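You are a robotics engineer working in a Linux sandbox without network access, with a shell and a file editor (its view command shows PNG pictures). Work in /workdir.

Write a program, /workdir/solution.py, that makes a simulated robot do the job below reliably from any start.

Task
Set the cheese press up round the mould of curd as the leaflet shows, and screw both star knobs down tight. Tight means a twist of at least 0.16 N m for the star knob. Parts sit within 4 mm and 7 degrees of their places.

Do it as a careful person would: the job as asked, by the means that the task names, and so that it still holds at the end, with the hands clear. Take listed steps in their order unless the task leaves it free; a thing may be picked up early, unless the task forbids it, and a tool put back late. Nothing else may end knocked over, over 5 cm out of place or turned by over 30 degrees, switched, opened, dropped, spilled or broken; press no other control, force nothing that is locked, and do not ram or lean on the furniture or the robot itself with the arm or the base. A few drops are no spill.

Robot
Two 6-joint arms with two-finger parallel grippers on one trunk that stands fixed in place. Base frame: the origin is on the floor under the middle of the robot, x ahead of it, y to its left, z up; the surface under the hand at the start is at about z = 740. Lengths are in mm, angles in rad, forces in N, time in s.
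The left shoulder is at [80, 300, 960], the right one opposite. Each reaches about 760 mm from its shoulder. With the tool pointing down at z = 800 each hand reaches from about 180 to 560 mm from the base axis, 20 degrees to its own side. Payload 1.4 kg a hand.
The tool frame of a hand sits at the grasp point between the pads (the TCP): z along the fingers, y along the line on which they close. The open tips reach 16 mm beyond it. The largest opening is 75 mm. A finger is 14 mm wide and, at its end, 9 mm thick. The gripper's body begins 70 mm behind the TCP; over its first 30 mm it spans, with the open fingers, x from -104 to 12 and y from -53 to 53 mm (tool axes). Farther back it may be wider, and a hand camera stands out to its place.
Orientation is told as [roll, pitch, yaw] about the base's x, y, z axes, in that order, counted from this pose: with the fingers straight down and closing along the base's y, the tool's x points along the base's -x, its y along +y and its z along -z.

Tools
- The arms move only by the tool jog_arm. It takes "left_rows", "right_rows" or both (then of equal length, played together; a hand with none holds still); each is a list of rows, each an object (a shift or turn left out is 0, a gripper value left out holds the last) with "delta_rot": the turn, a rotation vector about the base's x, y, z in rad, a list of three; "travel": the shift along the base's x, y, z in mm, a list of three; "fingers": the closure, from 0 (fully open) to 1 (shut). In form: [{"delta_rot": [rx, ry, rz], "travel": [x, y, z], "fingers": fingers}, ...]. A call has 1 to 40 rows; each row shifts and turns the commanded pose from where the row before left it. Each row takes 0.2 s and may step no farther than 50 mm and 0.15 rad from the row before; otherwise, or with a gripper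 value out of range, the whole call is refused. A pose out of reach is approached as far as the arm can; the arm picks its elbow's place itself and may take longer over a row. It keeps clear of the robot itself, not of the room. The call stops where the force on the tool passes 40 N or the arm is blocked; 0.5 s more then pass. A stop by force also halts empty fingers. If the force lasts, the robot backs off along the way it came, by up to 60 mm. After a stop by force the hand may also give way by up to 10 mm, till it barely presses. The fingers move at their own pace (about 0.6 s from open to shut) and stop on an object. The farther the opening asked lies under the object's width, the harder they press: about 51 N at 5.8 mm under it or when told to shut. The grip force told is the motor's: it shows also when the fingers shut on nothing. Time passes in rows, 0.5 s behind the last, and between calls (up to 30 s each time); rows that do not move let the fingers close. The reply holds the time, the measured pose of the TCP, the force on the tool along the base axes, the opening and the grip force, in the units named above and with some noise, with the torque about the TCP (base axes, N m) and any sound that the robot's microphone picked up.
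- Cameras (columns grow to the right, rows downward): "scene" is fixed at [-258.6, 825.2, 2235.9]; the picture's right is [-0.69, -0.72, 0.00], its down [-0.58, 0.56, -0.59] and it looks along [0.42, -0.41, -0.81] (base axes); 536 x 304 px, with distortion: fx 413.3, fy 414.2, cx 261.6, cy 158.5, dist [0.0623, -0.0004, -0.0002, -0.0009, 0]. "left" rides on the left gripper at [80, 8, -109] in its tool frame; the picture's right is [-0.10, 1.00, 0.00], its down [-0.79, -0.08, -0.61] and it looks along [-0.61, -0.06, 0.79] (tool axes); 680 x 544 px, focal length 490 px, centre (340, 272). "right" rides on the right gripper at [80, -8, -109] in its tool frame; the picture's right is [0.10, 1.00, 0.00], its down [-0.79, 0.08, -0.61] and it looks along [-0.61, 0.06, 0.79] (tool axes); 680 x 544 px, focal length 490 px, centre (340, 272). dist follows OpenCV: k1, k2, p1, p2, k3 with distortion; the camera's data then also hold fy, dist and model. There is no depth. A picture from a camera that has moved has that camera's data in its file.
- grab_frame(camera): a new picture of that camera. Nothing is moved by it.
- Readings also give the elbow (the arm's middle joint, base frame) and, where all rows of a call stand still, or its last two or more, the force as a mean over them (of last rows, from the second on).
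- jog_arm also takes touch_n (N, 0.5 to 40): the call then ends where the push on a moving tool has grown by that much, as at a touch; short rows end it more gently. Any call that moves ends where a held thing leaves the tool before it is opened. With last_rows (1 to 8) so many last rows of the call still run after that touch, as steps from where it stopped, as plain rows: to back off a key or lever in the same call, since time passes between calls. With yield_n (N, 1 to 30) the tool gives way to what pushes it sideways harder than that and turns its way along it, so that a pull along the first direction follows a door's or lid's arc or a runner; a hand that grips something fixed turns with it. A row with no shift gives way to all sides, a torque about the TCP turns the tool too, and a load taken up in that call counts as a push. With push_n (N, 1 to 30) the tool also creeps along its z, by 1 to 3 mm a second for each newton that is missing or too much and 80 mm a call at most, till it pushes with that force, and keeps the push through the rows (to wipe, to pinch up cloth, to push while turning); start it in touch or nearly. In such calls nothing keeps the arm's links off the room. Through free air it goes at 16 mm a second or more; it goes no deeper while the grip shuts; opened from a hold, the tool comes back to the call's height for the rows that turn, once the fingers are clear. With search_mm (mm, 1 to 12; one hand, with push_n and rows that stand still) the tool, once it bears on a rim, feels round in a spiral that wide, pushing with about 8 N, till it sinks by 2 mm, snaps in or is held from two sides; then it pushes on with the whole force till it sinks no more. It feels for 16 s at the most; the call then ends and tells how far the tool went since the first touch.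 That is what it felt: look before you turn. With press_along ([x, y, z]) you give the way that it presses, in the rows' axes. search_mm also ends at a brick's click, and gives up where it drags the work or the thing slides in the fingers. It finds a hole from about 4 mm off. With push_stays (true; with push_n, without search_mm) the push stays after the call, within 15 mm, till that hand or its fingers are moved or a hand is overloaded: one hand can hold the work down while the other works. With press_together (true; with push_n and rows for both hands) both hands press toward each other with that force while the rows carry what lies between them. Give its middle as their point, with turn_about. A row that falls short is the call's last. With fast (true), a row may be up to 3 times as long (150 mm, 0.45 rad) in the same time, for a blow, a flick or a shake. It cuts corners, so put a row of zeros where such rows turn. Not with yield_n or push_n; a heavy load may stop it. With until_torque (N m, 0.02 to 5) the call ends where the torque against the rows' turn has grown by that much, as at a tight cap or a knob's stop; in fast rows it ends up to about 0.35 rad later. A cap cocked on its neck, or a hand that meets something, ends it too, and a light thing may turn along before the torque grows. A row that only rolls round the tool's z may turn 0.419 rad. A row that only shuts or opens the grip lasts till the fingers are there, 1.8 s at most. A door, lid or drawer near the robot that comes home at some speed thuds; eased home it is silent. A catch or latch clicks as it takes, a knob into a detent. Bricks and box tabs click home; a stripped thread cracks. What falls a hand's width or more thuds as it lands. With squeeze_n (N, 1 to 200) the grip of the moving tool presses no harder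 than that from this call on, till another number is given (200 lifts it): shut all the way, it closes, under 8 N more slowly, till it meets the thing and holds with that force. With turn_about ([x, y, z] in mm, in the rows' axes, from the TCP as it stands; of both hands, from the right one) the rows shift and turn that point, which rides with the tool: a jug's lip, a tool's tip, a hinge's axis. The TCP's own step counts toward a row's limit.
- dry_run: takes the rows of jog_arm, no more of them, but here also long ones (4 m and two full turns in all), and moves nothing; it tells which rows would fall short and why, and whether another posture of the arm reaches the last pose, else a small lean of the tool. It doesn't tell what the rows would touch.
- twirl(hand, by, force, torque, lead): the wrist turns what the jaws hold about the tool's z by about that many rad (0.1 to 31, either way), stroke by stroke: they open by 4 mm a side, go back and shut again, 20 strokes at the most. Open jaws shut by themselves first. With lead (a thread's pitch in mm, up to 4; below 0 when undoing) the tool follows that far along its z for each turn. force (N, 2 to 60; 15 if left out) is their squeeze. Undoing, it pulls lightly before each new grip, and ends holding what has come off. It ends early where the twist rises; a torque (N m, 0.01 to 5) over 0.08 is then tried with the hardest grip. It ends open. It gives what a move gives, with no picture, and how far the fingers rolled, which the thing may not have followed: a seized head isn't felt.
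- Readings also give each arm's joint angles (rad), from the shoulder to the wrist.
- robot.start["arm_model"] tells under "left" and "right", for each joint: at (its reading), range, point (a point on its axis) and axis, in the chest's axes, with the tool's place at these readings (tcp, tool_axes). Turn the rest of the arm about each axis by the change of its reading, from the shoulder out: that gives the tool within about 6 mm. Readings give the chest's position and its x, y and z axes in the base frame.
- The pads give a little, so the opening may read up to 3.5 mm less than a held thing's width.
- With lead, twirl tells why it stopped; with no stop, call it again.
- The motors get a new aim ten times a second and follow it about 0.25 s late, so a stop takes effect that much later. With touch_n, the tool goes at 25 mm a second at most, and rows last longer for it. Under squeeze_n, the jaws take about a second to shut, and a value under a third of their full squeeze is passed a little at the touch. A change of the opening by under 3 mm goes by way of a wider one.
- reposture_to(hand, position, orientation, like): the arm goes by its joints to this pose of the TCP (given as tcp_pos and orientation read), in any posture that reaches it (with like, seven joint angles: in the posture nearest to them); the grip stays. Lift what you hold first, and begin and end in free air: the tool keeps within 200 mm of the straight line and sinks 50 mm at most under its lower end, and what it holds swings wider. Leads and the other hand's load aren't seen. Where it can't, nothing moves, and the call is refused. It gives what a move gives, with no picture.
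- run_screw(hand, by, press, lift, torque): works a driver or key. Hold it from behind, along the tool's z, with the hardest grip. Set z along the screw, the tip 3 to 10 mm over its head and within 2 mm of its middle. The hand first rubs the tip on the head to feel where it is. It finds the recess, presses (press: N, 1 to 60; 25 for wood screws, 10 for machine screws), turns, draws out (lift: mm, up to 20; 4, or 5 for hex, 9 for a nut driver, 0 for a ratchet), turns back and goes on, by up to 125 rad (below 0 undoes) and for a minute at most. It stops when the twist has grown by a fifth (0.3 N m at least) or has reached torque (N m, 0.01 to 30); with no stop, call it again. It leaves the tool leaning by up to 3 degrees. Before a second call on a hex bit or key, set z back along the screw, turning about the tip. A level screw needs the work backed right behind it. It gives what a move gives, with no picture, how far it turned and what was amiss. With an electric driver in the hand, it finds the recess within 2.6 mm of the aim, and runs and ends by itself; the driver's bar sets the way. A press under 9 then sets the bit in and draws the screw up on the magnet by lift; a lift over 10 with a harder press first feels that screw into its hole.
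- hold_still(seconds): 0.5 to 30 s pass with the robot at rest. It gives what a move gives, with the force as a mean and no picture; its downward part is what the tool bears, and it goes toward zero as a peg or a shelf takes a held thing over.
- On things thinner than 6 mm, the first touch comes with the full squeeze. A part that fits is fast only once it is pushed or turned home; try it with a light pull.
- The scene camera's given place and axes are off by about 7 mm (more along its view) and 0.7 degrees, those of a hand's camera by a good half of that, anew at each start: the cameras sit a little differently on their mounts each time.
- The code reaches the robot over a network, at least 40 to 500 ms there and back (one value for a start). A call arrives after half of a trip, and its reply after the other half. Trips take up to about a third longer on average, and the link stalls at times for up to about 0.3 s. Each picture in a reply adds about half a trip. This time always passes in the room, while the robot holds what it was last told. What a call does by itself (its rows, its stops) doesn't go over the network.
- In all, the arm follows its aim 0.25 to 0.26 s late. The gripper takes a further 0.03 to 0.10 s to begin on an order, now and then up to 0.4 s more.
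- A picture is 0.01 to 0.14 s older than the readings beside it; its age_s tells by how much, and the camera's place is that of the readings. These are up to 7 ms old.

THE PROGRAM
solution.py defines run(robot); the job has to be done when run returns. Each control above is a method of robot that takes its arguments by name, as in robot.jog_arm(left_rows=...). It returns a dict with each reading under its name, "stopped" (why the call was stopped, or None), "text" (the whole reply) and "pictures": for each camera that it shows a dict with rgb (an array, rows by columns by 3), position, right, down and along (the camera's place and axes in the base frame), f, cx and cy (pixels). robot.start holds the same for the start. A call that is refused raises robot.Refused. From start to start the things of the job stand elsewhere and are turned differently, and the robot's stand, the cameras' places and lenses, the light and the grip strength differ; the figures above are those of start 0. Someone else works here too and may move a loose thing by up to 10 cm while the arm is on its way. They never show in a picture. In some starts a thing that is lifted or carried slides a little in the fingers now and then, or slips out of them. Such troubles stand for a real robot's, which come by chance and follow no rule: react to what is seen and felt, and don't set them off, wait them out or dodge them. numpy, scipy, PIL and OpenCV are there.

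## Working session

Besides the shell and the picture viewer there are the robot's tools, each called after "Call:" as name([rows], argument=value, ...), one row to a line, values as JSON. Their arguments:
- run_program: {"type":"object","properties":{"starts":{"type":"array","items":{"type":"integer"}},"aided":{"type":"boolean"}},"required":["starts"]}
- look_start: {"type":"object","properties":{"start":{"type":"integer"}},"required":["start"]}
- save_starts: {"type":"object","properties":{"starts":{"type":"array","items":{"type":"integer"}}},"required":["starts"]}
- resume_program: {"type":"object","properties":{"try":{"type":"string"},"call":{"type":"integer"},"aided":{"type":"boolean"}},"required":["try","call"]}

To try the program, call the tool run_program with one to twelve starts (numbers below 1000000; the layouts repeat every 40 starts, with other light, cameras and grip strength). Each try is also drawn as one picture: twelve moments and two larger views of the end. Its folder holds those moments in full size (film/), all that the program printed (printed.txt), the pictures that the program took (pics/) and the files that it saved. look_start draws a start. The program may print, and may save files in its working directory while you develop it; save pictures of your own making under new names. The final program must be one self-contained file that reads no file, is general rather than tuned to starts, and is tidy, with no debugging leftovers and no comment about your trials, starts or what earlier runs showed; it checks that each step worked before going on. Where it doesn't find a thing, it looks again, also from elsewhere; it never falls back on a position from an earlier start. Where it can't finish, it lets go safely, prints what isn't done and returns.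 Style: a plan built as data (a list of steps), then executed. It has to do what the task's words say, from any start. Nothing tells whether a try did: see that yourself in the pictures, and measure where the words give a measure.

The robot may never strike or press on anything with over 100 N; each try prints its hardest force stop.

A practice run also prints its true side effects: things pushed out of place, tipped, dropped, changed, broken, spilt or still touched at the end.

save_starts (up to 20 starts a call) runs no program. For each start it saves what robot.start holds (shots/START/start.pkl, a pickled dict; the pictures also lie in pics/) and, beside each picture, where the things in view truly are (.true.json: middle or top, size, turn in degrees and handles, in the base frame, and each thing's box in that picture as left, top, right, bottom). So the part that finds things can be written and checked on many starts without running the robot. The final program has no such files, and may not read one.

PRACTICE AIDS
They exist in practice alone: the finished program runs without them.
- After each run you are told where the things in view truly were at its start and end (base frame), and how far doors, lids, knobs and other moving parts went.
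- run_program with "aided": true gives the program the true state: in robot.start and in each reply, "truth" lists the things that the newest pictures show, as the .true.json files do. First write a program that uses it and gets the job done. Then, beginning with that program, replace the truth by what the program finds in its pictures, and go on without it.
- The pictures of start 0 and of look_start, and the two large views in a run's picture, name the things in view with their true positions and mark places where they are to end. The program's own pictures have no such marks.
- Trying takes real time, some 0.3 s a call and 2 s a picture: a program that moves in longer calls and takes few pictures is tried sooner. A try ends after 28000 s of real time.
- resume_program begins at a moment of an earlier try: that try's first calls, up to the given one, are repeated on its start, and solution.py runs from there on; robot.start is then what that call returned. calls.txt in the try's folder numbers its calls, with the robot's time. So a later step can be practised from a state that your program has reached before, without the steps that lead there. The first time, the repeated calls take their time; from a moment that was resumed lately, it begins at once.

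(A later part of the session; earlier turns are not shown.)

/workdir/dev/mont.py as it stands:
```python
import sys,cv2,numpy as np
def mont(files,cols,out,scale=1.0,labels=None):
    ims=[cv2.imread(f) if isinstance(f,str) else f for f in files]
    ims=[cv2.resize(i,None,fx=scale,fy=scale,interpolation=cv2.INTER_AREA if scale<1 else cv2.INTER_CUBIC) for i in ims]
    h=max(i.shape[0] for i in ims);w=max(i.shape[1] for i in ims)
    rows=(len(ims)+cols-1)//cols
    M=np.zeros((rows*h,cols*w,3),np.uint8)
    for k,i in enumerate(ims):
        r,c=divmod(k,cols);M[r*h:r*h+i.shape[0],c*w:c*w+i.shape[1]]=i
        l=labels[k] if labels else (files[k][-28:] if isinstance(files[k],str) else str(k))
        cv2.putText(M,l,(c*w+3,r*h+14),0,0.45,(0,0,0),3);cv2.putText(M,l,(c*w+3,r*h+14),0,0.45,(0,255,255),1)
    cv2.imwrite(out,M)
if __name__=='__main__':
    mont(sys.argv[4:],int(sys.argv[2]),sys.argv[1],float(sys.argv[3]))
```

```bash
cd /workdir; cat src/d_vision.py src/f_find.py; cat dev/rp.py dev/suffix.py dev/ovs.py
```

```text
# ---------------------------------------------------------------- pictures

EDGE_CONTRAST = 2.0
OPPONENT_COLOURS = np.array([[33, 34, 33], [110, -110, 0], [55, 55, -110]], np.float32)


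def sample(image, pixels):
    pixels = np.asarray(pixels, np.float32)
    if pixels.ndim == 2:
        return sample(image, pixels[:, None])[:, 0]
    return cv2.remap(image, pixels[..., 0], pixels[..., 1], cv2.INTER_LINEAR)


def table_grey(rgb):
    """The colour of the bare table in a picture that shows much of it."""
    colours = rgb[::4, ::4].reshape(-1, 3) + 4.0
    colours = colours[(colours.mean(1) > 70) & (colours.mean(1) < 235)]
    tints, tint = np.log(colours[:, [0, 2]] / colours[:, [1]]), np.array([0.03, -0.04])
    for spread in (0.15, 0.1, 0.06):
        near = np.linalg.norm(tints - tint, axis=1) < spread
        tint = np.median(tints[near], axis=0)
    return np.median(colours[near, 1]) * np.exp([tint[0], 0, tint[1]])


def in_colour(hsv, colour):
    return cv2.inRange(hsv, *zip(*np.array(colour, float))) // 255


class View:
    """A hand camera's picture, with the readings that place it."""

    def __init__(self, picture, model, joints, opening, grey):
        self.model, self.joints, self.opening = model, joints, opening
        self.focal, self.centre = picture["f"], np.array([picture["cx"], picture["cy"]]) - 0.5
        balanced = (picture["rgb"] / grey).astype(np.float32)
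        self.hsv = cv2.cvtColor(cv2.blur(balanced, (3, 3)), cv2.COLOR_RGB2HSV)
        self.tones = cv2.transform(np.sqrt(cv2.GaussianBlur(balanced, (0, 0), 0.7) + 0.05), OPPONENT_COLOURS)
        self.place()

    def place(self, margin=4):
        """Takes the camera's pose from the arm's model and masks the gripper."""
        self.tool = self.model.true_tool(self.joints)
        self.camera = self.tool @ self.model.mount
        covered = np.zeros(self.hsv.shape[:2], np.uint8)
        for piece in gripper_pieces(self.model.side, self.opening):
            hull = cv2.convexHull(self.project(self.tool.world(piece)).round().astype(np.int32))
            cv2.fillConvexPoly(covered, hull, 1)
        covered[-30:] = 1
        self.free = 1 - cv2.dilate(covered, np.ones((2 * margin + 1,) * 2, np.uint8)).astype(np.float32)
        self.in_front = []

    def unmasked(self):
        view = copy(self)
        view.free = np.ones_like(self.free)
        return view

    def between_fingers(self):
        """The same view for a thing in the grip, which may stand before the fingers as well as behind them."""
        view, pieces = self.unmasked(), gripper_pieces(self.model.side, self.opening + 3)
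        view.in_front = [Body(Shape([Hull(piece) for piece in pieces], []), self.tool)]
        return view

    def project(self, points, camera=None):
        ahead = (camera or self.camera).local(points)
        return self.focal * ahead[..., :2] / np.maximum(ahead[..., 2:], 1) + self.centre

    def on_level(self, pixels, z):
        """Where the rays of these pixels meet the height z."""
        flat = (np.asarray(pixels, float) - self.centre) / self.focal
        rays = np.concatenate([flat, np.ones_like(flat[..., :1])], axis=-1) @ self.camera.R.T
        return self.camera.p + rays * (z - self.camera.p[2]) / np.minimum(rays[..., 2:], -1e-3)

    def shows(self, points, others=()):
        seen = sample(self.free, self.project(points)) > 0.99
        for body in (*others, *self.in_front):
            seen &= ~body.hides(self.camera.p, points)
        return seen

    def outline(self, body, others=()):
        """The body's edge samples in sight: points, pixels, normals in the picture, weights."""
        edges = body.shape.edges(body.pose.local(self.camera.p))
        edges = edges[self.shows(body.pose.world(edges[:, :3]), [body, *others])]
        points = body.pose.world(edges[:, :3])
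        pixels = self.project(points)
        along = self.project(points + 0.1 * edges[:, 3:6] @ body.pose.R.T) - pixels
        return points, pixels, unit(along[:, ::-1] * [-1, 1] + 1e-12), edges[:, 6]

    def nearest_edges(self, pixels, normals, blur):
        """How far along each normal the likeliest edge lies, and how clear it is (0 to 1)."""
        reach = np.ceil(2.5 * blur) + 1
        offsets = np.arange(-reach, reach + 0.1, 0.5)
        lines = pixels[:, None] + offsets[:, None] * normals[:, None]
        beside = (normals[:, ::-1] * [1, -1])[:, None]
        tones = sum(sample(self.tones, lines + k * beside) for k in (-1.5, 0, 1.5)) / 3
        step = np.linalg.norm(tones[:, 2:] - tones[:, :-2], axis=2)
        before, middle, after = step[:, :-2], step[:, 1:-1], step[:, 2:]
        peaks = (middle >= before) & (middle > after) & (sample(self.free, lines)[:, 2:-2] > 0.99)
        clear = peaks * middle ** 2 / (middle ** 2 + EDGE_CONTRAST ** 2)
        fine = offsets[2:-2] + 0.25 * np.clip((before - after) / np.minimum(before - 2 * middle + after, -1e-6), -1, 1)
        best = np.arange(len(pixels)), (clear * np.exp(-0.5 * (offsets[2:-2] / (1.5 * blur)) ** 2)).argmax(1)
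        return fine[best], clear[best]

    def on_edges(self, pixels, normals, weights, blur=1.0):
        """For each try (a column of pixels), the share of an outline that lies on edges."""
        smooth, across = cv2.GaussianBlur(self.tones, (0, 0), blur), normals[:, None].astype(np.float32)
        step = sample(smooth, pixels + across) - sample(smooth, pixels - across)
        step, counted = np.einsum("ijk,ijk->ij", step, step) * blur / 4, sample(self.free, pixels) * weights[:, None]
        return (counted * step / (step + EDGE_CONTRAST ** 2)).sum(0) / (counted.sum(0) + 0.15 * weights.sum())


@dataclass
class Match:
    pose: Pose
    score: float  # the share of the outline in sight that lies on edges
    samples: int  # how much of the outline is in sight
    stray: float = 0.0  # how unlikely the pose was beforehand

    @property
    def merit(self):
        return self.score - 0.008 * self.stray


def fit(view, body, spread, others=(), frame=None, start=None):
    """Lays a body's outline on a picture's edges.

    spread tells how far the body may be off: three shifts and three turns in frame (the base's axes at the
    body if left out). The search begins at the pose start.
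    """
    frame = frame or Pose(body.pose.p, np.eye(3))
    first = frame.inverse() @ (start or body.pose) @ body.pose.inverse() @ frame
    prior, x = np.diag(np.maximum(spread, 1e-6) ** -2.0), np.r_[first.p, rotvec(first.R)]

    def moved():
        return frame @ Pose(x[:3], turn(x[3:])) @ frame.inverse() @ body.pose

    for blur in (5, 3.5, 2.5, 1.5, 1, 1)[bool(start):]:
        points, pixels, normals, weights = view.outline(Body(body.shape, moved()), others)
        if len(points) < 6:
            return Match(body.pose, 0.0, 0)
        gaps, clear = view.nearest_edges(pixels, normals, blur)
        slope = np.stack([((view.project(points + 0.01 * axis) - pixels) * normals).sum(1) * 100
                          for axis in frame.R.T], axis=1)
        slope, change = np.c_[slope, np.cross(frame.local(points) - x[:3], slope)], np.zeros(6)
        for tolerance in (1, 0.7, 0.5, 0.5):
            trust = weights * clear / (1 + ((gaps - slope @ change) / (tolerance * blur)) ** 2) ** 2 / (2 * blur) ** 2
            change = np.linalg.solve(slope.T @ (slope * trust[:, None]) + prior, slope.T @ (trust * gaps) - prior @ x)
        x = x + change
    agrees = np.abs(gaps - slope @ change) < 1.2
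    return Match(moved(), float((weights * clear * agrees).sum() / weights.sum()), len(points), x @ prior @ x)


def likely_starts(view, body, spread, others, frame, colour, count):
    """Tries a body's outline at many poses within spread; returns the best few, each with how well it fits."""
    frame, outline = frame or Pose(body.pose.p, np.eye(3)), view.outline(body, others)
    if len(outline[0]) < 6:
        return []
    points, _, normals, weights = (column[::len(column) // 90 + 1] for column in outline)
    moves = np.random.default_rng(0).normal(size=(700 * count, 6))
    likely, moves = -0.004 * (moves ** 2).sum(1), moves * spread
    turns = Rotation.from_rotvec(moves[:, 3:]).as_matrix()
    pixels = view.project(frame.world((turns @ frame.local(points).T).transpose(2, 0, 1) + moves[:, :3]))
    pixels, starts = pixels.astype(np.float32), []
    likely += view.on_edges(pixels, normals, weights, np.clip(pixels[0].std(0).mean() / 7, 1, 2.5))
    if colour:
        likely += 0.4 * sample(in_colour(view.hsv, colour), 0.9 * pixels + 0.1 * pixels.mean(0)).mean(0)
    for _ in range(count):
        k = likely.argmax()
        starts.append((likely[k], body, frame @ Pose(moves[k, :3], turns[k]) @ frame.inverse() @ body.pose))
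        likely[np.abs(pixels[::8] - pixels[::8, [k]]).mean((0, 2)) < 2.5] = -np.inf
    return starts


def fit_widely(view, shape, guesses, spread, others=(), frame=None, colour=None, count=5):
    """Like fit, for a thing that may be off by much more than the width of its edges; returns several matches."""
    bodies = [Body(shape, guess) for guess in guesses]
    edges = bodies[0].pose.world(shape.edges(bodies[0].pose.local(view.camera.p))[:, :3])
    cloud = edges + np.random.default_rng(0).normal(size=edges.shape) * max(spread[:3])
    others = [other for other in others if other.hides(view.camera.p, np.vstack([edges, cloud])).any()]
    starts = [start for body in bodies
              for start in likely_starts(view, body, spread, others, frame, colour, max(count // len(bodies), 2))]
    starts = sorted(starts, key=lambda start: -start[0])[:count] + [(0, bodies[0], None)]
    return [fit(view, body, spread, others, frame, start) for _, body, start in starts]


# ---------------------------------------------------------------- finding parts

GRID = 3.0
TABLE_GRID = np.stack(np.meshgrid(np.arange(150, 880, GRID), np.arange(-640, 640, GRID), TABLE), -1)[:, :, 0]


def colour_spots(view, part, others):
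    """Rough poses of patches on the table that have the part's colour and size, the likeliest first."""
    length, width, height = part.patch
    pixels = view.project(TABLE_GRID + UP * height)
    seen = sample(view.free, pixels)
    coloured = sample(in_colour(view.hsv, part.colour).astype(np.float32), pixels) * seen
    reach = GRID * np.ceil((length + 24) / GRID)
    around = np.stack(np.meshgrid(*[np.arange(-reach, reach + 1, GRID)] * 2, 0.0), -1)[:, :, 0]
    yaws, scores = np.arange(0, 180, 4 if length > width else 180) * DEG, []
    for yaw in yaws:
        if length > width:
            beyond = (np.abs(around @ yawed(yaw))[..., :2] - [length, width]).max(-1)
        else:
            beyond = np.linalg.norm(around, axis=-1) - width
        inside, rim = beyond < 0, (beyond > 4) & (beyond < 14 + height / 4)
        kernel = (inside / inside.sum() - 0.9 * rim / rim.sum()).astype(np.float32)
        scores.append(cv2.filter2D(coloured, -1, kernel, borderType=cv2.BORDER_CONSTANT))
    score, spots = np.max(scores, axis=0), []
    for _ in range(10):
        cell = np.unravel_index(score.argmax(), score.shape)
        if score[cell] < 0.3:
            break
        spot = Pose(TABLE_GRID[cell], yawed(yaws[np.argmax([s[cell] for s in scores])]))
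        score[np.linalg.norm(TABLE_GRID - spot.p, axis=-1) < length + 12] = 0
        if not any(body.hides(view.camera.p, spot.p[None] + UP * height)[0] for body in others):
            spots.append(spot)
    return spots


def colour_fill(coloured, view, body, others):
    """How much more of the coloured pixels there are within a body's outline than just outside."""
    def filled(pixels):
        return cv2.fillConvexPoly(np.zeros_like(coloured), cv2.convexHull(pixels.round().astype(np.int32)), 1)

    whole = filled(view.project(body.pose.world(body.shape.edges(body.pose.local(view.camera.p))[:, :3])))
    pixels, free = view.outline(body, others)[1], view.free.astype(np.uint8)
    if len(pixels) < 6:
        return 0.0
    inside, outside = filled(pixels), cv2.dilate(whole, np.ones((15, 15))) - cv2.dilate(whole, np.ones((5, 5)))
    return cv2.mean(coloured, inside & free)[0] - cv2.mean(coloured, outside & free)[0]


def share_in_sight(view, body, others):
    """How much of a body's outline is neither hidden by other things nor outside the picture."""
    points = body.pose.world(body.shape.edges(body.pose.local(view.camera.p))[:, :3])
    return view.shows(points[~body.hides(view.camera.p, points)], others).mean()


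def all_ways_round(part, pose):
    """A pose, and those of the same part turned about its axis."""
    count = {SPRING: 8, TRAY: 4, KNOB: 4}.get(part, 1)
    return [spun(pose, part.period * k / count) for k in range(count)]


def resting_spread(part, doubt):
    return [doubt, doubt, min(1 + doubt / 3, 2.5), 0.003, 0.003, {BAR: 0.006 * doubt, SPRING: 0.1}.get(part, 0.1 * part.period)]


def match_part(view, part, guesses, spread, others, frame=None):
    """The best match for a part within spread of the guessed poses; None if the picture does not show it there.

    A part in the grip comes with the frame about which it can swing. The fingers feel that it is there, so a
    clear outline will do without its colour.
    """
    colour, coloured = part is not MOULD and part.colour, in_colour(view.hsv, part.colour)
    fills = [(colour_fill(coloured, view, Body(part.shape, match.pose), others) if colour else 0.45, match)
             for match in fit_widely(view, part.shape, guesses, spread, others, frame, colour)]
    fill, best = max(fills, key=lambda entry: entry[1].merit + 0.4 * entry[0])
    enough = np.clip(1 - fill, 0.45, 0.65 if frame else 1)
    return best if best.score > enough and best.samples > 15 else None
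"""offline access to a run: from rp import *; R=Run('008'); R.view(53)"""
from fin import *
from PIL import Image
import os
class Run:
    def __init__(s,d):
        s.d=d if '/' in d else sorted(glob.glob(f'/workdir/runs/{d}*'))[-1];s.L=pickle.load(open(s.d+'/log.pkl','rb'))
        S=[pickle.load(open(f,'rb')) for f in glob.glob(s.d+'/state*.pkl')];g={}
        exec([l for l in open(s.d+'/solution.py') if l.startswith('RESUME=')][0],g);s.n0=0
        if g['RESUME']: S.append(pickle.loads(g['RESUME']));s.n0=S[-1]['n']
        s.S=S=sorted(S,key=lambda x:x['n'])
        own=[i+s.n0 for i,e in enumerate(s.L) if e[0]=='grab_frame'];F=sorted(glob.glob(s.d+'/pics/*.png'),key=lambda f:int(f.split('/')[-1].split('_')[0]))
        s.files=dict(zip(own[::-1],F[::-1]));s.M={};s.grey={}
        if S:
            st=S[0]
            s.press=s.press0=Pose(*st['press'])
            for sd,(q,e,g) in st['hands'].items(): s.M[sd]=ArmModel(sd);s.M[sd].set_errors(np.r_[e,np.zeros(20-len(e))]);s.grey[sd]=g
            if len(e)<20: s.recal()
    def recal(s):
        f=s.d+'/recal.pkl'
        if not os.path.exists(f):
            S=[]
            for sd in SIDES:
                ns=[n for n in sorted(s.files) if s.L[n][1]['camera']==sd and n<24];k=0
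                for n in ns:
                    v=s.view(n);x=sight_press(v,s.press)
                    if x and k<5: S.append(x);k+=1
                S+=[x for x in (sight_fingers(s.view(n)) for n in ns[:3]) if x][:2]
            p,ms=calibrate(list(s.M.values()),S,s.press);pickle.dump((p.p,p.R,{sd:m.errors for sd,m in s.M.items()}),open(f,'wb'))
        p,R,E=pickle.load(open(f,'rb'));s.press=Pose(p,R)
        for sd in SIDES: s.M[sd].set_errors(E[sd])
    def room(s,n):
        st=[x for x in s.S if x['n']<=n][-1];r=Room();r.press=s.press
        r.fixtures=[STAND,Body(PRESS,r.press),Body(NEIGHBOURS,r.press),Body(LEAFLET,Pose(*st['leaf']))]
        r.things=[Thing([p for p in PARTS if p.name==nm][0],s.press@s.press0.inverse()@Pose(*p),d,f) for nm,p,d,f in st['things']];return r
    def reply(s,n): return next(e[2] for e in s.L[n-s.n0::-1] if 'left_tcp_pos' in e[2])
    def joints(s,n,sd): return joints_for(sd,reading(s.reply(n),sd))
    def view(s,n):
        e=s.L[n-s.n0];sd=e[1]['camera'];r=s.reply(n);pic=dict(e[2]['pictures'][sd],rgb=np.array(Image.open(s.files[n]).convert('RGB')))
        v=View(pic,s.M[sd],s.joints(n,sd),r[sd+'_gripper_width'],s.grey[sd]);v.rgb=pic['rgb'];return v
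def ps(p): return f"{p.p.round(1)} y{heading(p.R[:,0])/DEG:.1f} l{lean(p.R)/DEG:.1f}"


# ================= development only
import sys, pickle, time, traceback, os
np.set_printoptions(linewidth=200, suppress=True, precision=1)
TAP = None
class Tap:
    def __init__(s, robot, n=0):
        s.r, s.start, s.Refused, s.n, s.log = robot, robot.start, robot.Refused, n, [('start', {}, robot.start)]
    def __getattr__(s, name):
        def call(**kw):
            r = getattr(s.r, name)(**kw); s.n += 1; s.log.append((name, kw, r)); s.last = r
            return r
        return call
LINES = []
def say(*a):
    LINES.append(f'[{TAP.n}] ' + ' '.join(str(x) for x in a)); open('lines.txt', 'a').write(LINES[-1]+'\n')
def ps(p): return f"{p.p.round(1)} y{heading(p.R[:,0])/DEG:.1f} l{lean(p.R)/DEG:.1f}"
def draw(v, bodies, crop=340, pad=30, gamma=.7):
    img = (255*(v.rgb[:, :, ::-1]/255.)**gamma).astype(np.uint8)
    U = [v.outline(b, o)[1] for b, o in bodies]; o = np.zeros(2); z = 0.5
    if crop and U and len(U[0]):
        lo, hi = U[0].min(0), U[0].max(0); r = int((hi-lo).max()/2+pad); o = ((lo+hi)/2-r).round(); z = crop/(2*r)
        img = cv2.warpAffine(img, np.array([[1, 0, -o[0]], [0, 1, -o[1]]]), (2*r, 2*r))
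    img = cv2.resize(img, None, fx=z, fy=z, interpolation=cv2.INTER_CUBIC if z > 1 else cv2.INTER_AREA)
    for k, uu in enumerate(U):
        for u in uu: cv2.circle(img, tuple((((u-o+.5)*z-.5)*16).round().astype(int).tolist()), 12, [(0, 0, 255), (0, 200, 0), (255, 0, 255)][min(k, 2)], -1, cv2.LINE_AA, 4)
    return img[::-1, ::-1].copy()
def shot(v, tag, bodies, **kw):
    os.makedirs('ov', exist_ok=True); cv2.imwrite(f'ov/{TAP.n:03d}_{tag}.png', draw(v, bodies, **kw))
def patch(owner, name):
    def deco(f):
        old = owner[name] if isinstance(owner, dict) else getattr(owner, name)
        new = lambda *a, **k: f(old, *a, **k)
        if isinstance(owner, dict): owner[name] = new
        else: setattr(owner, name, new)
    return deco
@patch(View, '__init__')
def _(old, s, pic, *a): old(s, pic, *a); s.rgb = pic['rgb']
@patch(Hand, 'push')
def _(old, s, *c, **k):
    r = old(s, *c, **k); d = TAP.last
    say('  mv', s.side[0], len(c), c[-1].p.round(0), 'err', s.pose.p-c[-1].p, rotvec(s.pose.R@c[-1].R.T)/DEG, 'F', d[s.side+'_wrist_force'], 'w', s.opening, (r or '')[:75], 'OUT' if 'out of reach' in d['text'] else '')
    return r
@patch(Hand, 'open_to')
def _(old, s, o, **k):
    r = old(s, o, **k); say('  open', s.side[0], o, '->', s.opening, TAP.last[s.side+'_finger_force'], r or ''); return r
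LASTFIT = []
@patch(globals(), 'fit')
def _(old, *a, **k):
    m = old(*a, **k); LASTFIT.append(m); del LASTFIT[:-30]; return m
LASTM = [None]
@patch(globals(), 'match_part')
def _(old, v, part, g, spread, others, frame=None):
    LASTFIT.clear(); m = old(v, part, g, spread, others, frame); b = m or max(LASTFIT, key=lambda m: m.merit)
    b.fill = colour_fill(in_colour(v.hsv, part.colour), v, Body(part.shape, b.pose), others); b.txt = f'sc {b.score:.2f} fill {b.fill:.2f} n{b.samples}' + ('' if m else ' REJECTED'); LASTM[0] = b
    if sys._getframe(2).f_code.co_name == 'take':
        say(' match', part.name, ps(b.pose), 'shift', b.pose.p-g[0].p, b.txt); shot(v, 'match', [(Body(part.shape, b.pose), others)])
    return m
@patch(globals(), 'plan_carry')
def _(old, m, room, th, goal, *a):
    t0 = time.time(); c, e = old(m, room, th, goal, *a)
    say('plan', th.part.name, ps(th.pose), c and f"{c.side} tilt {c.manner[2]/DEG:.0f} at {c.manner[1]} cost {c.cost:.1f} yaw {heading(c.take.tool.R[:,1])/DEG-90:.0f}>{heading(c.leave.tool.R[:,1])/DEG-90:.0f}", 'direct' if e is goal else e and ps(e), f'{time.time()-t0:.0f}s')
    return c, e
@patch(Hand, 'sweep')
def _(old, s, arc, o, *a, **k):
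    r = old(s, arc, o, *a, **k); d = TAP.last
    say('  sweep', s.side[0], 'turn' if o == 0 else 'back', len(arc), 'err', s.pose.p-arc[-1].p, 'yaw %.0f/%.0f' % tuple(wrap(heading(p.R[:,1])-np.pi/2)/DEG for p in (s.pose, arc[-1])), 'F', d[s.side+'_wrist_force'], 'T', d[s.side+'_torque'], 'w', s.opening, (r or '')[:70])
    return r
@patch(Hand, 'note')
def _(old, s, r):
    old(s, r)
    if TAP and 'text' in r:
        for l in r['text'].split('\n'):
            if l and 'joints allow' not in l and not l.startswith(('t:', 'left_', 'right_', 'chest', 'stopped')): say('   TEXT', l[:200])
@patch(Job, 'lower')
def _(old, s, hand, tool, step):
    r = old(s, hand, tool, step); say('lower', hand.load.part.name, 'OK' if r else 'FAILED', hand.pose.p-tool.p); return r
@patch(Job, 'line_up')
def _(old, s, hand, near, goal, rise, aim):
    r = old(s, hand, near, goal, rise, aim); say('lined', hand.load.part.name, aim, hand.pose.p-r.p-UP*rise, 'tilt %.0f head %.0f' % (lean(-near.R)/DEG, wrap(heading(near.R[:,1])-np.pi/2)/DEG)); return r
@patch(Hand, 'creep')
def _(old, s, goal, **k):
    n = TAP.n; r = old(s, goal, **k); say(' creep', TAP.n-n, 'steps', r, 'then', s.pose.p-goal.p); return r
@patch(Job, 'sight_load')
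def _(old, s, hand, v, *a):
    h = hand.held; r = old(s, hand, v, *a)
    say(' load', 'shift', hand.held.p-h.p, 'turn', rotvec(hand.held.R@h.R.T)/DEG, LASTM[0].txt, truth_of(hand.load.part, (v.tool@hand.held).p))
    shot(v, 'load', [(Body(hand.load.part.shape, v.tool@hand.held), s.room.in_sight(hand.load))]); return r
@patch(Job, 'sight_assembly')
def _(old, s, v, load=()):
    LASTFIT.clear(); r = old(s, v, load); m = max(LASTFIT, key=lambda m: m.merit)
    say(' assembly', r.world(v.tool.p)-v.tool.p, f'{m.score:.2f} n{m.samples}')
    shot(v, 'assembly', [(Body(Group(s.room.assembly()), r), load)]+[(b, []) for b in load], crop=560, pad=60); return r
@patch(Job, 'sight_placed')
def _(old, s, v, th, g):
    r = old(s, v, th, g); m = LASTM[0]
    say('placed', th.part.name, 'was', ps(s.room.press.inverse()@th.pose), 'seen', r and ps(s.room.press.inverse()@r[0]), m.txt)
    shot(v, 'placed', [(Body(th.part.shape, m.pose), s.room.in_sight(th))], pad=60); return r
def truth_of(part, p):
    T = [t for t in TAP.last.get('truth') or [] if t['name'].split()[-1] == part.name.split()[-1]]
    if not T: return ''
    c = min((np.array(t['centre'])-UP*part.height/2 for t in T), key=lambda c: np.linalg.norm(c-p))
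    return f'est-true {p-c}'
@patch(Job, 'scan')
def _(old, s, v):
    t0 = time.time(); was = {t: t.pose for t in s.room.things}; old(s, v)
    say(' scan', f'{time.time()-t0:.0f}s', ' '.join(f"{'' if t in was else '+'}{t.part.name.split()[-1][:4]}({t.pose.p[0]:.0f},{t.pose.p[1]:.0f})~{t.doubt:.0f}" for t in s.room.things if was.get(t) is not t.pose), *[f'-{t.part.name}' for t in was if t not in s.room.things])
    shot(v, 'scan', [(t.body, s.room.in_sight(t)) for t in s.room.things], crop=0)
@patch(Trouble, '__init__')
def _(old, s, *a): old(s, *a); say('TROUBLE', *a)
def pk(p): return p and (p.p, p.R)
def unpk(t): return t and Pose(*t)
def keep(job, k):
    r = job.room
    pickle.dump(dict(n=TAP.n, k=k, press=pk(r.press), leaf=pk(r.fixtures[3].pose), things=[(t.part.name, pk(t.pose), t.doubt, t.fitted) for t in r.things],
        hands={sd: (0, h.model.errors, h.grey) for sd, h in job.hands.items()}, reply={a: b for a, b in next((e[2] for e in TAP.log[::-1] if 'left_tcp_pos' in e[2])).items() if a != 'pictures'}), open(f'state{k}.pkl', 'wb'))
    say('STATE', k)
def restore(robot, st):
    class R: start = dict(st['reply'], pictures={sd: dict(rgb=np.full((8, 8, 3), 150)) for sd in SIDES})
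    job = Job(R); job.robot = robot; r = job.room; r.press = unpk(st['press'])
    r.fixtures = [STAND, Body(PRESS, r.press), Body(NEIGHBOURS, r.press), Body(LEAFLET, unpk(st['leaf']))]
    r.things = [Thing([p for p in PARTS if p.name == n][0], unpk(p), d, f) for n, p, d, f in st['things']]
    for sd, h in job.hands.items():
        h.robot = robot; _, e, h.grey = st['hands'][sd]; h.model.set_errors(e)
    robot.log[0] = ('start', {}, st['reply'])
    return job
@patch(Job, 'do')
def _(old, s, step):
    k = [i for i, x in enumerate(PLAN) if x is step][0]
    keep(s, k)
    if k >= STOP: raise KeyboardInterrupt
    return old(s, step)
real_run = run
def run(robot):
    global TAP
    st = RESUME and pickle.loads(RESUME)
    TAP = Tap(robot, st['n'] if st else 0); t0 = time.process_time()
    try:
        if st:
            job = restore(TAP, st)
            if 'experiment' in globals(): experiment(job)
            else:
                for step in PLAN[st['k']:]: job.do(step)
                job.stand_back()
        else: real_run(TAP)
    except KeyboardInterrupt: pass
    except BaseException: say(traceback.format_exc()); print(traceback.format_exc()[-300:])
    pickle.dump([(a, b, dict(c, pictures={k: {x: y for x, y in p.items() if x != 'rgb'} for k, p in (c.get('pictures') or {}).items()})) for a, b, c in TAP.log], open('log.pkl', 'wb'))
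    print('calls', TAP.n, 'cpu', round(time.process_time()-t0), 'troubles', len([l for l in LINES if 'TROUBLE' in l]))
"""ovs.py size run:glob ..."""
import sys,glob,os,cv2;sys.path.insert(0,'/workdir/dev')
from mont import mont
S=int(sys.argv[1]);F=[];N=[]
for a in sys.argv[2:]:
    r,ns=a.split(':');d=sorted(glob.glob(f'/workdir/runs/{r}*'))[-1]
    for n in ns.split(','):
        k,_,t=n.partition('_')
        for f in sorted(glob.glob(f'{d}/ov/{int(k):03d}_{t}*')): F.append(f);N.append(d.split('start')[-1]+' '+os.path.basename(f)[:-4])
I=[cv2.imread(f) for f in F]
I=[cv2.resize(i,None,fx=S/i.shape[1],fy=S/i.shape[1],interpolation=cv2.INTER_AREA if S<i.shape[1] else cv2.INTER_CUBIC) for i in I]
mont(I,min(len(I),1560//S),'/workdir/dev/m1.png',1,N);print(len(F))
```

```bash
cd /workdir; export OMP_NUM_THREADS=1; ls runs | tail -30; grep -h " load " runs/025_start152/lines.txt | awk -F'[][]' '$2>=205 && $2<=260'; echo; awk -F'[][]' -v a=205 -v b=345 '$2>=a && $2<=b' runs/025_start146/lines.txt | grep -E "load|lined|lower|assembly|TROUBLE|plan" | cut -c1-150; python dev/ovs.py 390 025_start152:213_load,215_load,217_load,222_load 025_start149:174_load 025_start146:215_load,217_load,219_load
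```

```text
022_start105
022_start108
022_start111
022_start115
022_start119
023_start101
024_start122
024_start124
024_start125
024_start127
024_start128
024_start130
024_start131
024_start133
024_start134
024_start136
024_start143
024_start153
025_start137
025_start138
025_start139
025_start142
025_start144
025_start146
025_start149
025_start150
025_start152
025_start154
025_start156
025_start158
[213]  load shift [-0.2  0.1 -0.2] turn [-0.  -0.2  0.2] sc 0.80 fill 0.89 n200 
[215]  load shift [11.   0.   6.9] turn [-0.1  6.9  0.1] sc 0.92 fill 0.74 n200 
[217]  load shift [ 0.3  0.  -0.4] turn [-0.  0. -0.] sc 0.94 fill 0.70 n200 
[222]  load shift [-0.1  0.   0.2] turn [-0.  0.  0.] sc 0.93 fill 0.72 n200 
[227]  load shift [ 0.4  0.  -0.2] turn [ 0.  0. -0.] sc 0.92 fill 0.74 n200 
[231]  load shift [-0.  0. -0.] turn [-0. -0. -0.] sc 0.93 fill 0.71 n200 
[237]  load shift [-0.1 -0.   0.1] turn [ 0. -0. -0.] sc 0.93 fill 0.71 n200 
[243]  load shift [-0.8 -0.  -0.7] turn [ 0.1 -0.3 -0.2] sc 0.92 fill 0.80 n200 
[247]  load shift [ 0.2  0.  -0.2] turn [-0. -0. -0.] sc 0.94 fill 0.76 n200 
[255]  load shift [ 0.1  0.  -0.1] turn [ 0.  0. -0.] sc 0.93 fill 0.76 n200 
[258]  load shift [-0.  0. -0.] turn [ 0. -0. -0.] sc 0.93 fill 0.75 n200 

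[215]  load shift [-0.9  0.2  0.4] turn [-0.3 -0.2  0.1] sc 0.67 fill 0.83 n201 
[217]  load shift [-0.7  0.2  1.2] turn [-0.3  0.1  0.1] sc 0.67 fill 0.83 n201 
[217]  assembly [0.7 0.9 0.4] 0.53 n217
[220]  load shift [-0.3 -0.1  0.3] turn [-0.1 -0.1  0.2] sc 0.71 fill 0.81 n201 
[220]  assembly [-0.1  0.1  0.7] 0.54 n238
[220] lined bar (0, 0) [0.2 0.6 2.5] tilt 47 head -90
[227]  load shift [-0.5 -0.1  0.5] turn [-0.   0.1  0.1] sc 0.72 fill 0.75 n201 
[227] lower bar FAILED [-0.1 -0.9 77.2]
[230]  load shift [-0.4  0.   0.4] turn [-0.1 -0.   0. ] sc 0.74 fill 0.75 n201 
[230]  assembly [-0.4  0.2  1.1] 0.55 n232
[232]  load shift [-0.2 -0.   0.2] turn [-0. -0. -0.] sc 0.74 fill 0.72 n201 
[232]  assembly [0.1 0.  0.5] 0.54 n254
[232] lined bar (-2.5, 0) [0.4 1.6 7. ] tilt 47 head -90
[240]  load shift [ 0.  -0.1  0.1] turn [ 0.  -0.   0.1] sc 0.71 fill 0.74 n201 
[240] lower bar FAILED [ 0.2 -0.4 77.4]
[243]  load shift [-0.3  0.   0.3] turn [-0.1  0.1  0.1] sc 0.72 fill 0.69 n201 
[243]  assembly [-0.7 -0.1  0.7] 0.56 n224
[246]  load shift [ 0.1 -0.  -0. ] turn [ 0. -0. -0.] sc 0.74 fill 0.72 n201 
[246]  assembly [-0.5  0.7  1.6] 0.58 n253
[250]  load shift [-0. -0.  0.] turn [ 0. -0.  0.] sc 0.73 fill 0.70 n201 
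[250]  assembly [0.2 0.5 0.5] 0.53 n233
[250] lined bar (3, 0) [-0.5 -0.1  7.4] tilt 47 head -90
[258]  load shift [-0. -0.  0.] turn [ 0. -0.  0.] sc 0.71 fill 0.68 n201 
[258] lower bar FAILED [-0.5 -2.7 76.6]
[261]  load shift [-0.1 -0.   0.1] turn [ 0.  0. -0.] sc 0.73 fill 0.70 n201 
[261]  assembly [0.8 0.5 0.3] 0.52 n230
[264]  load shift [-0.1 -0.1  0.1] turn [0.1 0.  0. ] sc 0.72 fill 0.70 n201 
[264]  assembly [0.3 0.6 1.5] 0.57 n288
[267]  load shift [-0.1 -0.   0.1] turn [ 0. -0. -0.] sc 0.71 fill 0.71 n201 
[267]  assembly [-0.1  0.4  0.7] 0.54 n244
[267] lined bar (0, 3) [0.2 0.  7.1] tilt 47 head -90
[275]  load shift [-0.1 -0.   0.1] turn [0.1 0.  0. ] sc 0.70 fill 0.67 n201 
[275] lower bar FAILED [-0.6 -0.9 77.5]
[278]  load shift [-0.1 -0.   0.1] turn [ 0. -0.  0.] sc 0.72 fill 0.67 n201 
[278]  assembly [-0.1  0.9  1.3] 0.61 n239
[280]  load shift [-0.1  0.   0.1] turn [ 0. -0. -0.] sc 0.71 fill 0.67 n201 
[280]  assembly [-0.4  1.   1.4] 0.63 n256
[280] lined bar (0, -3) [ 0.9 -0.   3.5] tilt 47 head -90
[288]  load shift [-0.  -0.   0.1] turn [-0.  0.  0.] sc 0.71 fill 0.65 n201 
[288] lower bar FAILED [-0.4 -0.5 76.4]
[289] TROUBLE the bar does not go in
[291]  load shift [ 0.2 -0.2 -0.4] turn [ 0.2 -0.1 -0. ] sc 0.69 fill 0.56 n200 
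[299] plan bar [392.   24.7 740. ] y98.0 l0.0 left tilt 42 at (-85, 0, 14) cost 4.6 yaw -82>-90 direct 2s
[308]  load shift [-0.3 -0.3  0.7] turn [0.  0.1 0.2] sc 0.66 fill 0.89 n200 
[310]  load shift [-0.4  0.1  0.8] turn [-0.2  0.  -0. ] sc 0.67 fill 0.87 n200 
[310]  assembly [ 0.8  0.4 -0.2] 0.61 n298
[312]  load shift [-0.5  0.   0.5] turn [-0.1 -0.   0.1] sc 0.67 fill 0.86 n200 
[312]  assembly [0.6 0.4 0.6] 0.66 n313
[312] lined bar (0, 0) [ 0.5 -1.2  5.2] tilt 42 head -89
[320]  load shift [-0.2  0.   0.3] turn [-0.  0. -0.] sc 0.66 fill 0.83 n200 
[320] lower bar FAILED [-0.4 -0.9 77. ]
[323]  load shift [-0.2 -0.   0.2] turn [-0. -0.  0.] sc 0.68 fill 0.83 n200 
[323]  assembly [ 0.4  0.7 -0. ] 0.67 n292
[326]  load shift [ 0. -0.  0.] turn [ 0.  0. -0.] sc 0.67 fill 0.81 n200 
[326]  assembly [0.5 0.5 0. ] 0.64 n333
[326] lined bar (-2.5, 0) [-0.2  0.5  3.1] tilt 42 head -89
[333]  load shift [ 0.1  0.  -0.1] turn [ 0.  0. -0.] sc 0.66 fill 0.81 n200 
[333] lower bar FAILED [ 0.6  0.  78.7]
[336]  load shift [-0.1  0.   0.2] turn [ 0. -0. -0.] sc 0.67 fill 0.81 n200 
[336]  assembly [-0.2 -0.1  1.4] 0.62 n306
[338]  load shift [-0. -0.  0.] turn [ 0.  0. -0.] sc 0.68 fill 0.81 n200 
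[338]  assembly [-0.5  0.   1.5] 0.63 n311
[338] lined bar (3, 0) [-0.5 -0.1  2.8] tilt 42 head -89
[344]  load shift [ 0.2 -0.  -0.3] turn [ 0.  0. -0.] sc 0.66 fill 0.77 n200 
7
```

View /workdir/dev/m1.png

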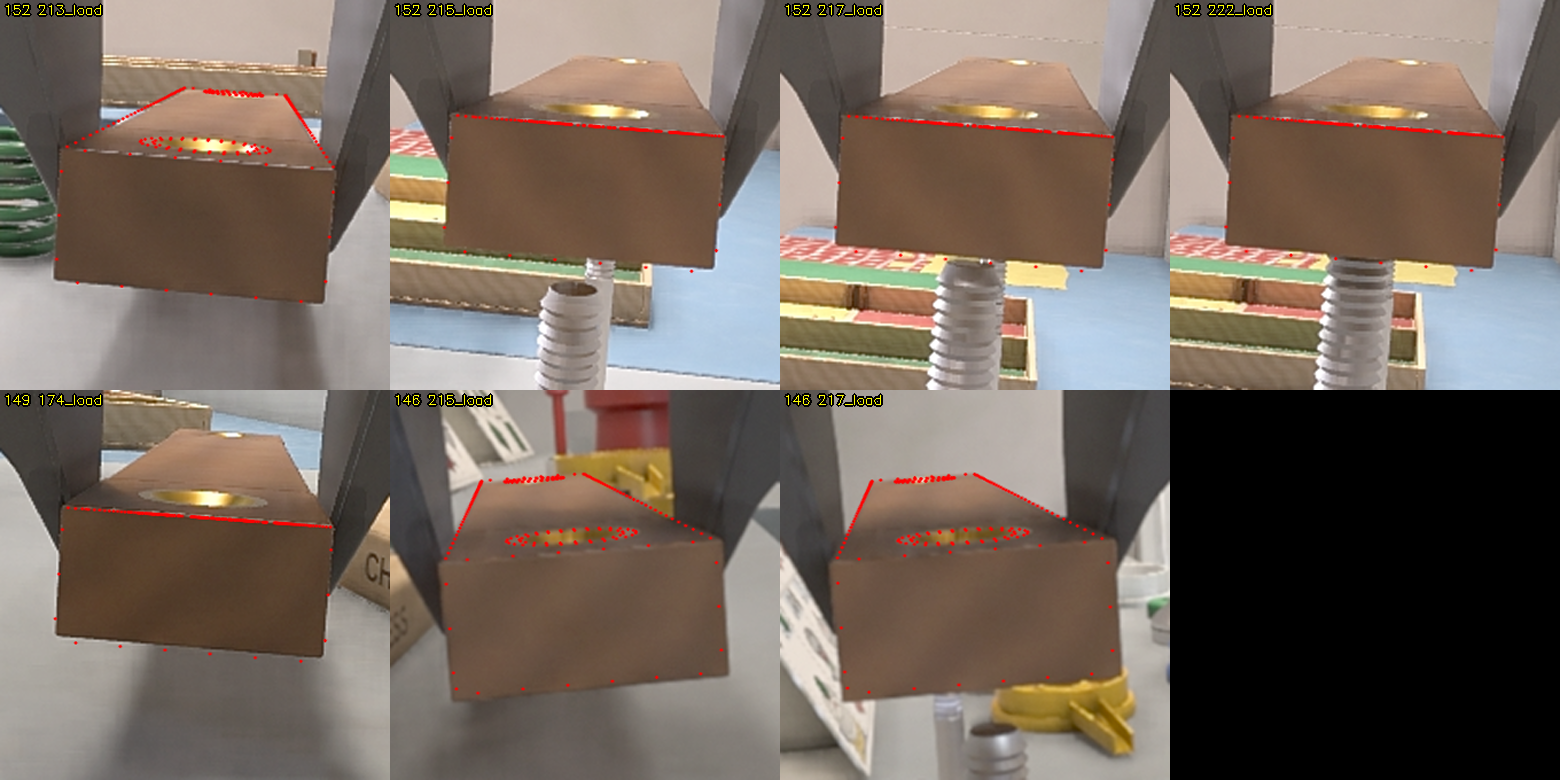

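```bash
cd /workdir; ls dev; grep -l "sight_load" dev/*.py; cat dev/fin.py; cat src/g_room.py; awk -F'[][]' -v a=203 -v b=216 '$2>=a && $2<=b' runs/025_start152/lines.txt | cut -c1-170
```

```text
a1.py
a2.py
a3.py
armx.py
b1.py
b2.py
b3.py
b4.py
b5.py
b6.py
b7.py
b8.py
b9.py
b_try.py
ba.pkl
c1.py
c2.py
c2_1.txt
c2_2.txt
c3.py
c4.py
c5.py
c6.py
cal17.pkl
cal23.pkl
d1.py
d2.py
d3.py
d4.py
d5.py
d6.py
d7.py
e1.py
e2.py
e3.py
e4.py
e_ins.py
ed.py
fin.py
kin.py
lag.npy
lay.py
lay2.py
lays.py
lib.py
m1.png
m17.png
m2.png
m23.png
m3.png
m_013_start17.png
m_013_start2.png
m_013_start31.png
mk.py
mont.py
o.txt
o1.txt
o2.txt
obs.pkl
obs_013_start17.pkl
obs_013_start2.pkl
obs_013_start31.pkl
obs_013_start7.pkl
obs_014_start42.pkl
obs_014_start47.pkl
obs_014_start54.pkl
obs_014_start61.pkl
obs_014_start65.pkl
obs_014_start71.pkl
ov.py
ovs.py
pnp.pkl
rp.py
s17_5.pkl
shp.py
st.pkl
suffix.py
t1.py
t10.py
t11.py
t12.py
t13.py
t14.py
t15.py
t16.py
t2.py
t3.py
t4.py
t5.py
t6.py
t7.py
t8.py
t9.py
u1.py
u10.py
u11.py
u12.py
u13.py
u14.py
u14a.txt
u14b.txt
u2.py
u3.py
u4.py
u5.py
u6.py
u7.py
u8.py
u9.py
v1.py
v2.py
v3.py
v4.py
v5.py
v6.py
vis.py
w1.py
w2.py
w3.py
w4.py
w5.py
w6.py
w7.py
x1.py
x_fric.py
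x_hyst.py
x_photo.py
x_reach.py
y1.py
y2.py
y3.py
y4.py
y5.py
y6.py
y7.py
y8.py
y9.py
z1.py
z2.py
z3.py
z4.py
z5.py
z6.py
z7.py
dev/e_ins.py
dev/suffix.py
import sys,glob,pickle,time
sys.path.insert(0,'/workdir/dev')
from mont import mont
for _f in sorted(glob.glob('/workdir/src/*.py')): exec(compile(open(_f).read(),_f,'exec'))
np.set_printoptions(linewidth=200,suppress=True,precision=2)
def reading(r,sd): return Pose(np.array(r[sd+'_tcp_pos']),Rotation.from_euler('xyz',r[sd+'_orientation']).as_matrix()@FINGERS_DOWN)
def mkview(e,M,grey):
    sd=e[1];v=View(e[3],M[sd],joints_for(sd,reading(e[5],sd)),e[5][sd+'_gripper_width'],grey[sd]);v.rgb=e[3]['rgb'];v.tag=e[2];return v
def draw(v,bodies,z=1,crop=False,gamma=.7,others=(),pad=25):
    img=(255*(v.rgb[:,:,::-1]/255.)**gamma*(0.7+0.3*v.free[...,None])).astype(np.uint8)
    U=[v.outline(b,[o for o in bodies if o is not b]+list(others))[1] for b in bodies];o=np.zeros(2)
    if crop and len(U[0]):
        lo,hi=U[0].min(0),U[0].max(0);r=int((hi-lo).max()/2+pad);o=((lo+hi)/2-r).round();z=crop/(2*r)
        img=cv2.warpAffine(img,np.array([[1,0,-o[0]],[0,1,-o[1]]]),(2*r,2*r))
    img=cv2.resize(img,None,fx=z,fy=z,interpolation=cv2.INTER_CUBIC)
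    for k,uu in enumerate(U):
        for u in uu: cv2.circle(img,tuple((((u-o+.5)*z-.5)*16).round().astype(int).tolist()),14,[(0,0,255),(0,255,0),(255,0,255)][min(k,2)],-1,cv2.LINE_AA,4)
    return img[::-1,::-1].copy()
def calrun(path,verbose=False):
    L=pickle.load(open(path,'rb'));P=[e for e in L if e[0]=='pic'];M={s:ArmModel(s) for s in SIDES};S=[];press=None
    grey={s:table_grey([e for e in P if e[1]==s][0][3]['rgb']) for s in SIDES}
    for sd in SIDES:
        for e in [e for e in P if e[1]==sd and e[2]=='finger'][:1]:
            S.append(sight_fingers(mkview(e,M,grey)));calibrate(list(M.values()),S,press or upright(0,0))
        for e in [e for e in P if e[1]==sd and e[2]=='cal']:
            v=mkview(e,M,grey);r=find_board(v);s=sight_press(v,r) if r else None
            if s: S.append(s);press,ms=calibrate(list(M.values()),S,press or r)
            if verbose: print(sd,r and r.p,s is not None,press and press.p)
    if verbose:
        print(ms,heading(press.R[:,0])/DEG)
        for m in M.values(): print(m.errors*np.r_[[1/DEG]*6,1,1,1,[1/DEG]*3,1,1,1])
    return L,P,M,grey,press,S


# ---------------------------------------------------------------- keeping clear of things

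def finger_balls():
    """Balls (centre and radius) that fill a finger; y counts from its pad."""
    balls = [(x, y, 16, 0) for x in (-7, 7) for y in (0, 9)] + [(x, y, -56, 6) for x in (2, -95) for y in (8, 21)]
    for z, front, thick in ((11.5, -9, 9), (4, -17, 9), (-4, -24, 9), (-13, -32, 10), (-22, -41, 14), (-32, -54, 17),
                            (-43, -73, 20), (-58, -95, 24)):
        r = thick / 2
        balls += [(x, r, z, r) for x in np.linspace(7 - r, front + r, int((7 - front) / thick + 0.9))]
    return np.array(balls, float)


FINGER_BALLS = finger_balls()
PALM_BALLS = np.array([(x, y, -78, 16) for x in (-4, -25, -46, -67, -88) for y in (-37, -13, 13, 37)]
                      + [(-44, 0, z, 36) for z in (-115, -155)] + [(-75, y, -102, 19) for y in (-18, 0, 18)]
                      + [(x, 0, -120, 14) for x in (5, 28, 52)], float)
# The wrist's motors: outward, across and down from the knuckle
WRIST_BALLS = np.array([(0, 0, 0, 40), (0, 0, -WRIST, 42), (56, 0, 0, 35)]
                       + [(80, 24 * np.cos(a), 24 * np.sin(a), 12) for a in np.arange(8) * np.pi / 4])


def hand_balls(side, opening):
    fingers = [np.c_[points, FINGER_BALLS[:, 3]] for points in both_fingers(FINGER_BALLS[:, :3], opening)]
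    camera = [(85, 8 * SIDES[side] + y, -116, 20) for y in (-8, 8)]
    return np.vstack([*fingers, PALM_BALLS, camera])


def part_balls(part):
    """Balls that fill a part roughly."""
    if part is BAR:
        return np.array([(x, y, 9, 9) for x in np.linspace(-97, 97, 14) for y in (-9, 9)])
    r = min(part.height / 2, 11)
    rim = ring(part.radius - r, 0)[::3, :2] if part.radius > 16 else ring(part.radius - r + 0.1, 0)[::2, :2]
    levels = [r] if part is FOLLOWER else np.linspace(r, part.height - r, int(part.height / 20 + 1))
    return np.array([(*at, z, r) for at in rim for z in levels])


TABLE_TOP = Body(Shape([Box((170, -2000, -40), (2000, 2000, 0))], []), upright(0, 0))
STAND = Body(Shape([Box((-300, -425, 790), (165, 425, 865)), Box((-300, -380, 790), (125, 380, 1500))], []), ORIGIN)
UNSEEN = Body(Shape([Box((180, -900, 0), (900, 900, 215))], []), upright(0, 0))
UNSEEN_PARTS = Body(Shape([Box((180, -900, 0), (900, 900, 80))], []), upright(0, 0))
# In the press's frame: the wall behind it, and what belongs to the neighbouring jobs on either side.
NEIGHBOURS = Shape([Box((280, -2000, 0), (400, 2000, 900)), Box((-400, 450, 0), (300, 900, 50)),
                    Box((-400, -900, 0), (300, -450, 50)), Box((-300, -900, 0), (300, -720, 200)),
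                    Box((0, -900, 0), (200, -450, 300), Pose(np.array([40.0, 0, 0]), turn([0, 27 * DEG, 0])))], [])


@dataclass(eq=False)
class Thing:
    """One of the loose parts, and where it was last seen."""
    part: Part
    pose: Pose
    doubt: float = 1.0
    fitted: bool = False

    @property
    def body(self):
        return Body(self.part.shape, self.pose)

    @property
    def bulk(self):
        return Body(self.part.bulk, self.pose)


class Room:
    def __init__(self):
        self.press, self.fixtures, self.things = None, [STAND, UNSEEN], []
        self.lost = {}  # for each kind of part that was dropped, the spot on the table under which that happened

    def obstacles(self, without=None):
        return self.fixtures + [thing.bulk for thing in self.things if thing is not without]

    def in_sight(self, without=None):
        fixtures = [body for body in self.fixtures if body.shape is PRESS or body.shape is LEAFLET]
        return fixtures + [thing.body for thing in self.things if thing is not without]

    def loose(self, part):
        return [thing for thing in self.things if thing.part is part and not thing.fitted]

    def lacks(self, part):
        return sum(thing.part is part for thing in self.things) < part.count

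    def assembly(self):
        return [Body(PRESS, self.press)] + [thing.body for thing in self.things if thing.fitted]

    def is_free(self, part, pose):
        """Whether a part could lie there without being inside something larger."""
        larger = [thing for thing in self.things if thing.part.radius >= part.radius]
        gap = gaps(self.fixtures + [thing.bulk for thing in larger], pose.p[None, None] + UP * 3, np.zeros(1))[0]
        return gap > 5 and all(np.linalg.norm(thing.pose.p - pose.p) > 1.5 * part.patch[1] for thing in larger)

    def update(self, view, part):
        """Brings the loose things of one kind up to date with a picture."""
        def doubt_at(pose, others):
            share = share_in_sight(view, Body(part.shape, pose), others)
            distance = np.linalg.norm(pose.p - view.camera.p)
            return distance / 120 / share ** 2 if share > 0.45 and distance < 560 else np.inf

        def thing_near(rough, reach, doubt, others):
            match = match_part(view, part, all_ways_round(part, rough), resting_spread(part, reach), others)
            return match and Thing(part, match.pose, doubt * max(0.7 / match.score, 1) ** 3)

        for thing in self.loose(part):
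            others = self.in_sight(thing)
            doubt = doubt_at(thing.pose, others)
            if doubt < max(thing.doubt, 4):
                seen = thing_near(thing.pose, min(3 + thing.doubt / 2, 7), doubt, others)
                if seen and (seen.doubt < 1.3 * thing.doubt or np.linalg.norm(seen.pose.p - thing.pose.p) > 2 * doubt):
                    thing.pose, thing.doubt = seen.pose, seen.doubt
                elif not seen and doubt < 4:
                    self.things.remove(thing)
        found = [thing for thing in self.loose(part) if thing.doubt > 6]
        self.things = [thing for thing in self.things if thing not in found]
        for spot in colour_spots(view, part, self.in_sight()) if self.lacks(part) else []:
            doubt = doubt_at(spot, self.in_sight()) if self.is_free(part, spot) else np.inf
            found.append(doubt < np.inf and thing_near(spot, 7, doubt, self.in_sight()))
        for thing in sorted(filter(None, found), key=lambda thing: thing.doubt):
            if self.lacks(part) and self.is_free(part, thing.pose):
                self.things.append(thing)


def gaps(bodies, centres, radii):
    """For each set of balls, the least gap to the bodies, up to 30."""
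    least, radii = np.full(centres.shape[:2], 30.0), np.broadcast_to(radii, centres.shape[:2])
    squares = dot(centres, centres)[..., 0]
    for body in bodies:
        near = squares - 2 * centres @ body.pose.p + body.pose.p @ body.pose.p < (body.shape.reach + 30 + radii) ** 2
        if near.any():
            least[near] = np.minimum(least[near], body.distance(centres[near]) - radii[near])
    return least.min(1)


def slack(model, poses):
    """For each tool pose, how far the joints stay from their ends; negative where it is out of reach."""
    q = model.joints(stacked(poses))
    return np.c_[q - JOINT_LOW, JOINT_HIGH - q, q[:, 2] + model.errors[2] - ELBOW_ZERO - 0.2].min(1)


def clearance(model, poses, balls, bodies):
    """For each tool pose, the gap that the arm and the balls riding on the tool leave to the bodies."""
    tools = stacked(poses)
    elbow, wrist, knuckle = model.base.world(forward(model.side, model.true_joints(tools))[1])
    down, across = (knuckle - wrist) / WRIST, unit((knuckle - arm_base(model.side))[:, [1, 0, 2]] * [-1, 1, 0])
    centres = np.hstack([tools.p[:, None] + balls[:, :3] @ tools.R.transpose(0, 2, 1),
                         knuckle[:, None] + WRIST_BALLS[:, :3] @ np.stack([np.cross(down, across), across, down], 1),
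                         (0.3 * elbow + 0.7 * wrist)[:, None]])
    return gaps(bodies, centres, np.r_[balls[:, 3], WRIST_BALLS[:, 3], 40])
[203]   open r 75 -> 74.7 0.1 
[204]  scan 15s bar(374,-93)~3 spri(319,-85)~3 coll(458,-253)~4
[204] plan bar [374.2 -93.1 740.3] y86.9 l0.0 right tilt 47 at (-85, 0, 14) cost 2.8 yaw 87>90 direct 8s
[205]   mv r 1 [ 367. -220.  792.] err [ 2.   1.4 -0. ] [-0.3 -0.4  0. ] F [-0.8, 0.6, 0.1] w 74.7  
[206]   open r 60 -> 60.1 0.1 
[207]  match bar [374.5 -92.3 741. ] y86.9 l0.0 shift [0.3 0.8 0.7] sc 0.79 fill 0.90 n200
[208]   mv r 2 [ 370. -183.  759.] err [ 0.7 -0.7  2.3] [ 0.3 -0.4  0.1] F [-1.3, -0.8, 1.1] w 60.1  
[209]  match bar [373.8 -91.7 741. ] y87.1 l0.0 shift [-0.7  0.6 -0. ] sc 0.76 fill 0.53 n200
[210]   mv r 1 [ 369. -182.  759.] err [-0.6  0.1 -1.2] [ 0.   0.1 -0.3] F [-1.0, 0.6, 0.0] w 60.1  
[211]   open r 0 -> 35.4 57.0 
[212]   mv r 1 [ 369. -182.  784.] err [-3.1 -1.9 -3.9] [-0.5  1.1  0.2] F [-2.2, 0.7, -0.2] w 35.4  
[213]  load shift [-0.2  0.1 -0.2] turn [-0.  -0.2  0.2] sc 0.80 fill 0.89 n200 
[214]   mv r 2 [ 502. -146.  980.] err [ 2.3 -1.3 -3.7] [-0.7 -0.4 -0.1] F [-2.5, 0.6, -1.8] w 35.4  
[215]  load shift [11.   0.   6.9] turn [-0.1  6.9  0.1] sc 0.92 fill 0.74 n200 
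[215]  assembly [ 1.   0.5 -0.2] 0.60 n258
[216]   mv r 1 [ 503. -145.  973.] err [ 0.4  0.1 -1.5] [-0.3  0.1  0. ] F [8.1, -0.5, 0.7] w 35.4  
[216]  creep 1 steps [ 0.4  0.1 -2.5] then [ 0.4  0.1 -2.5]
```

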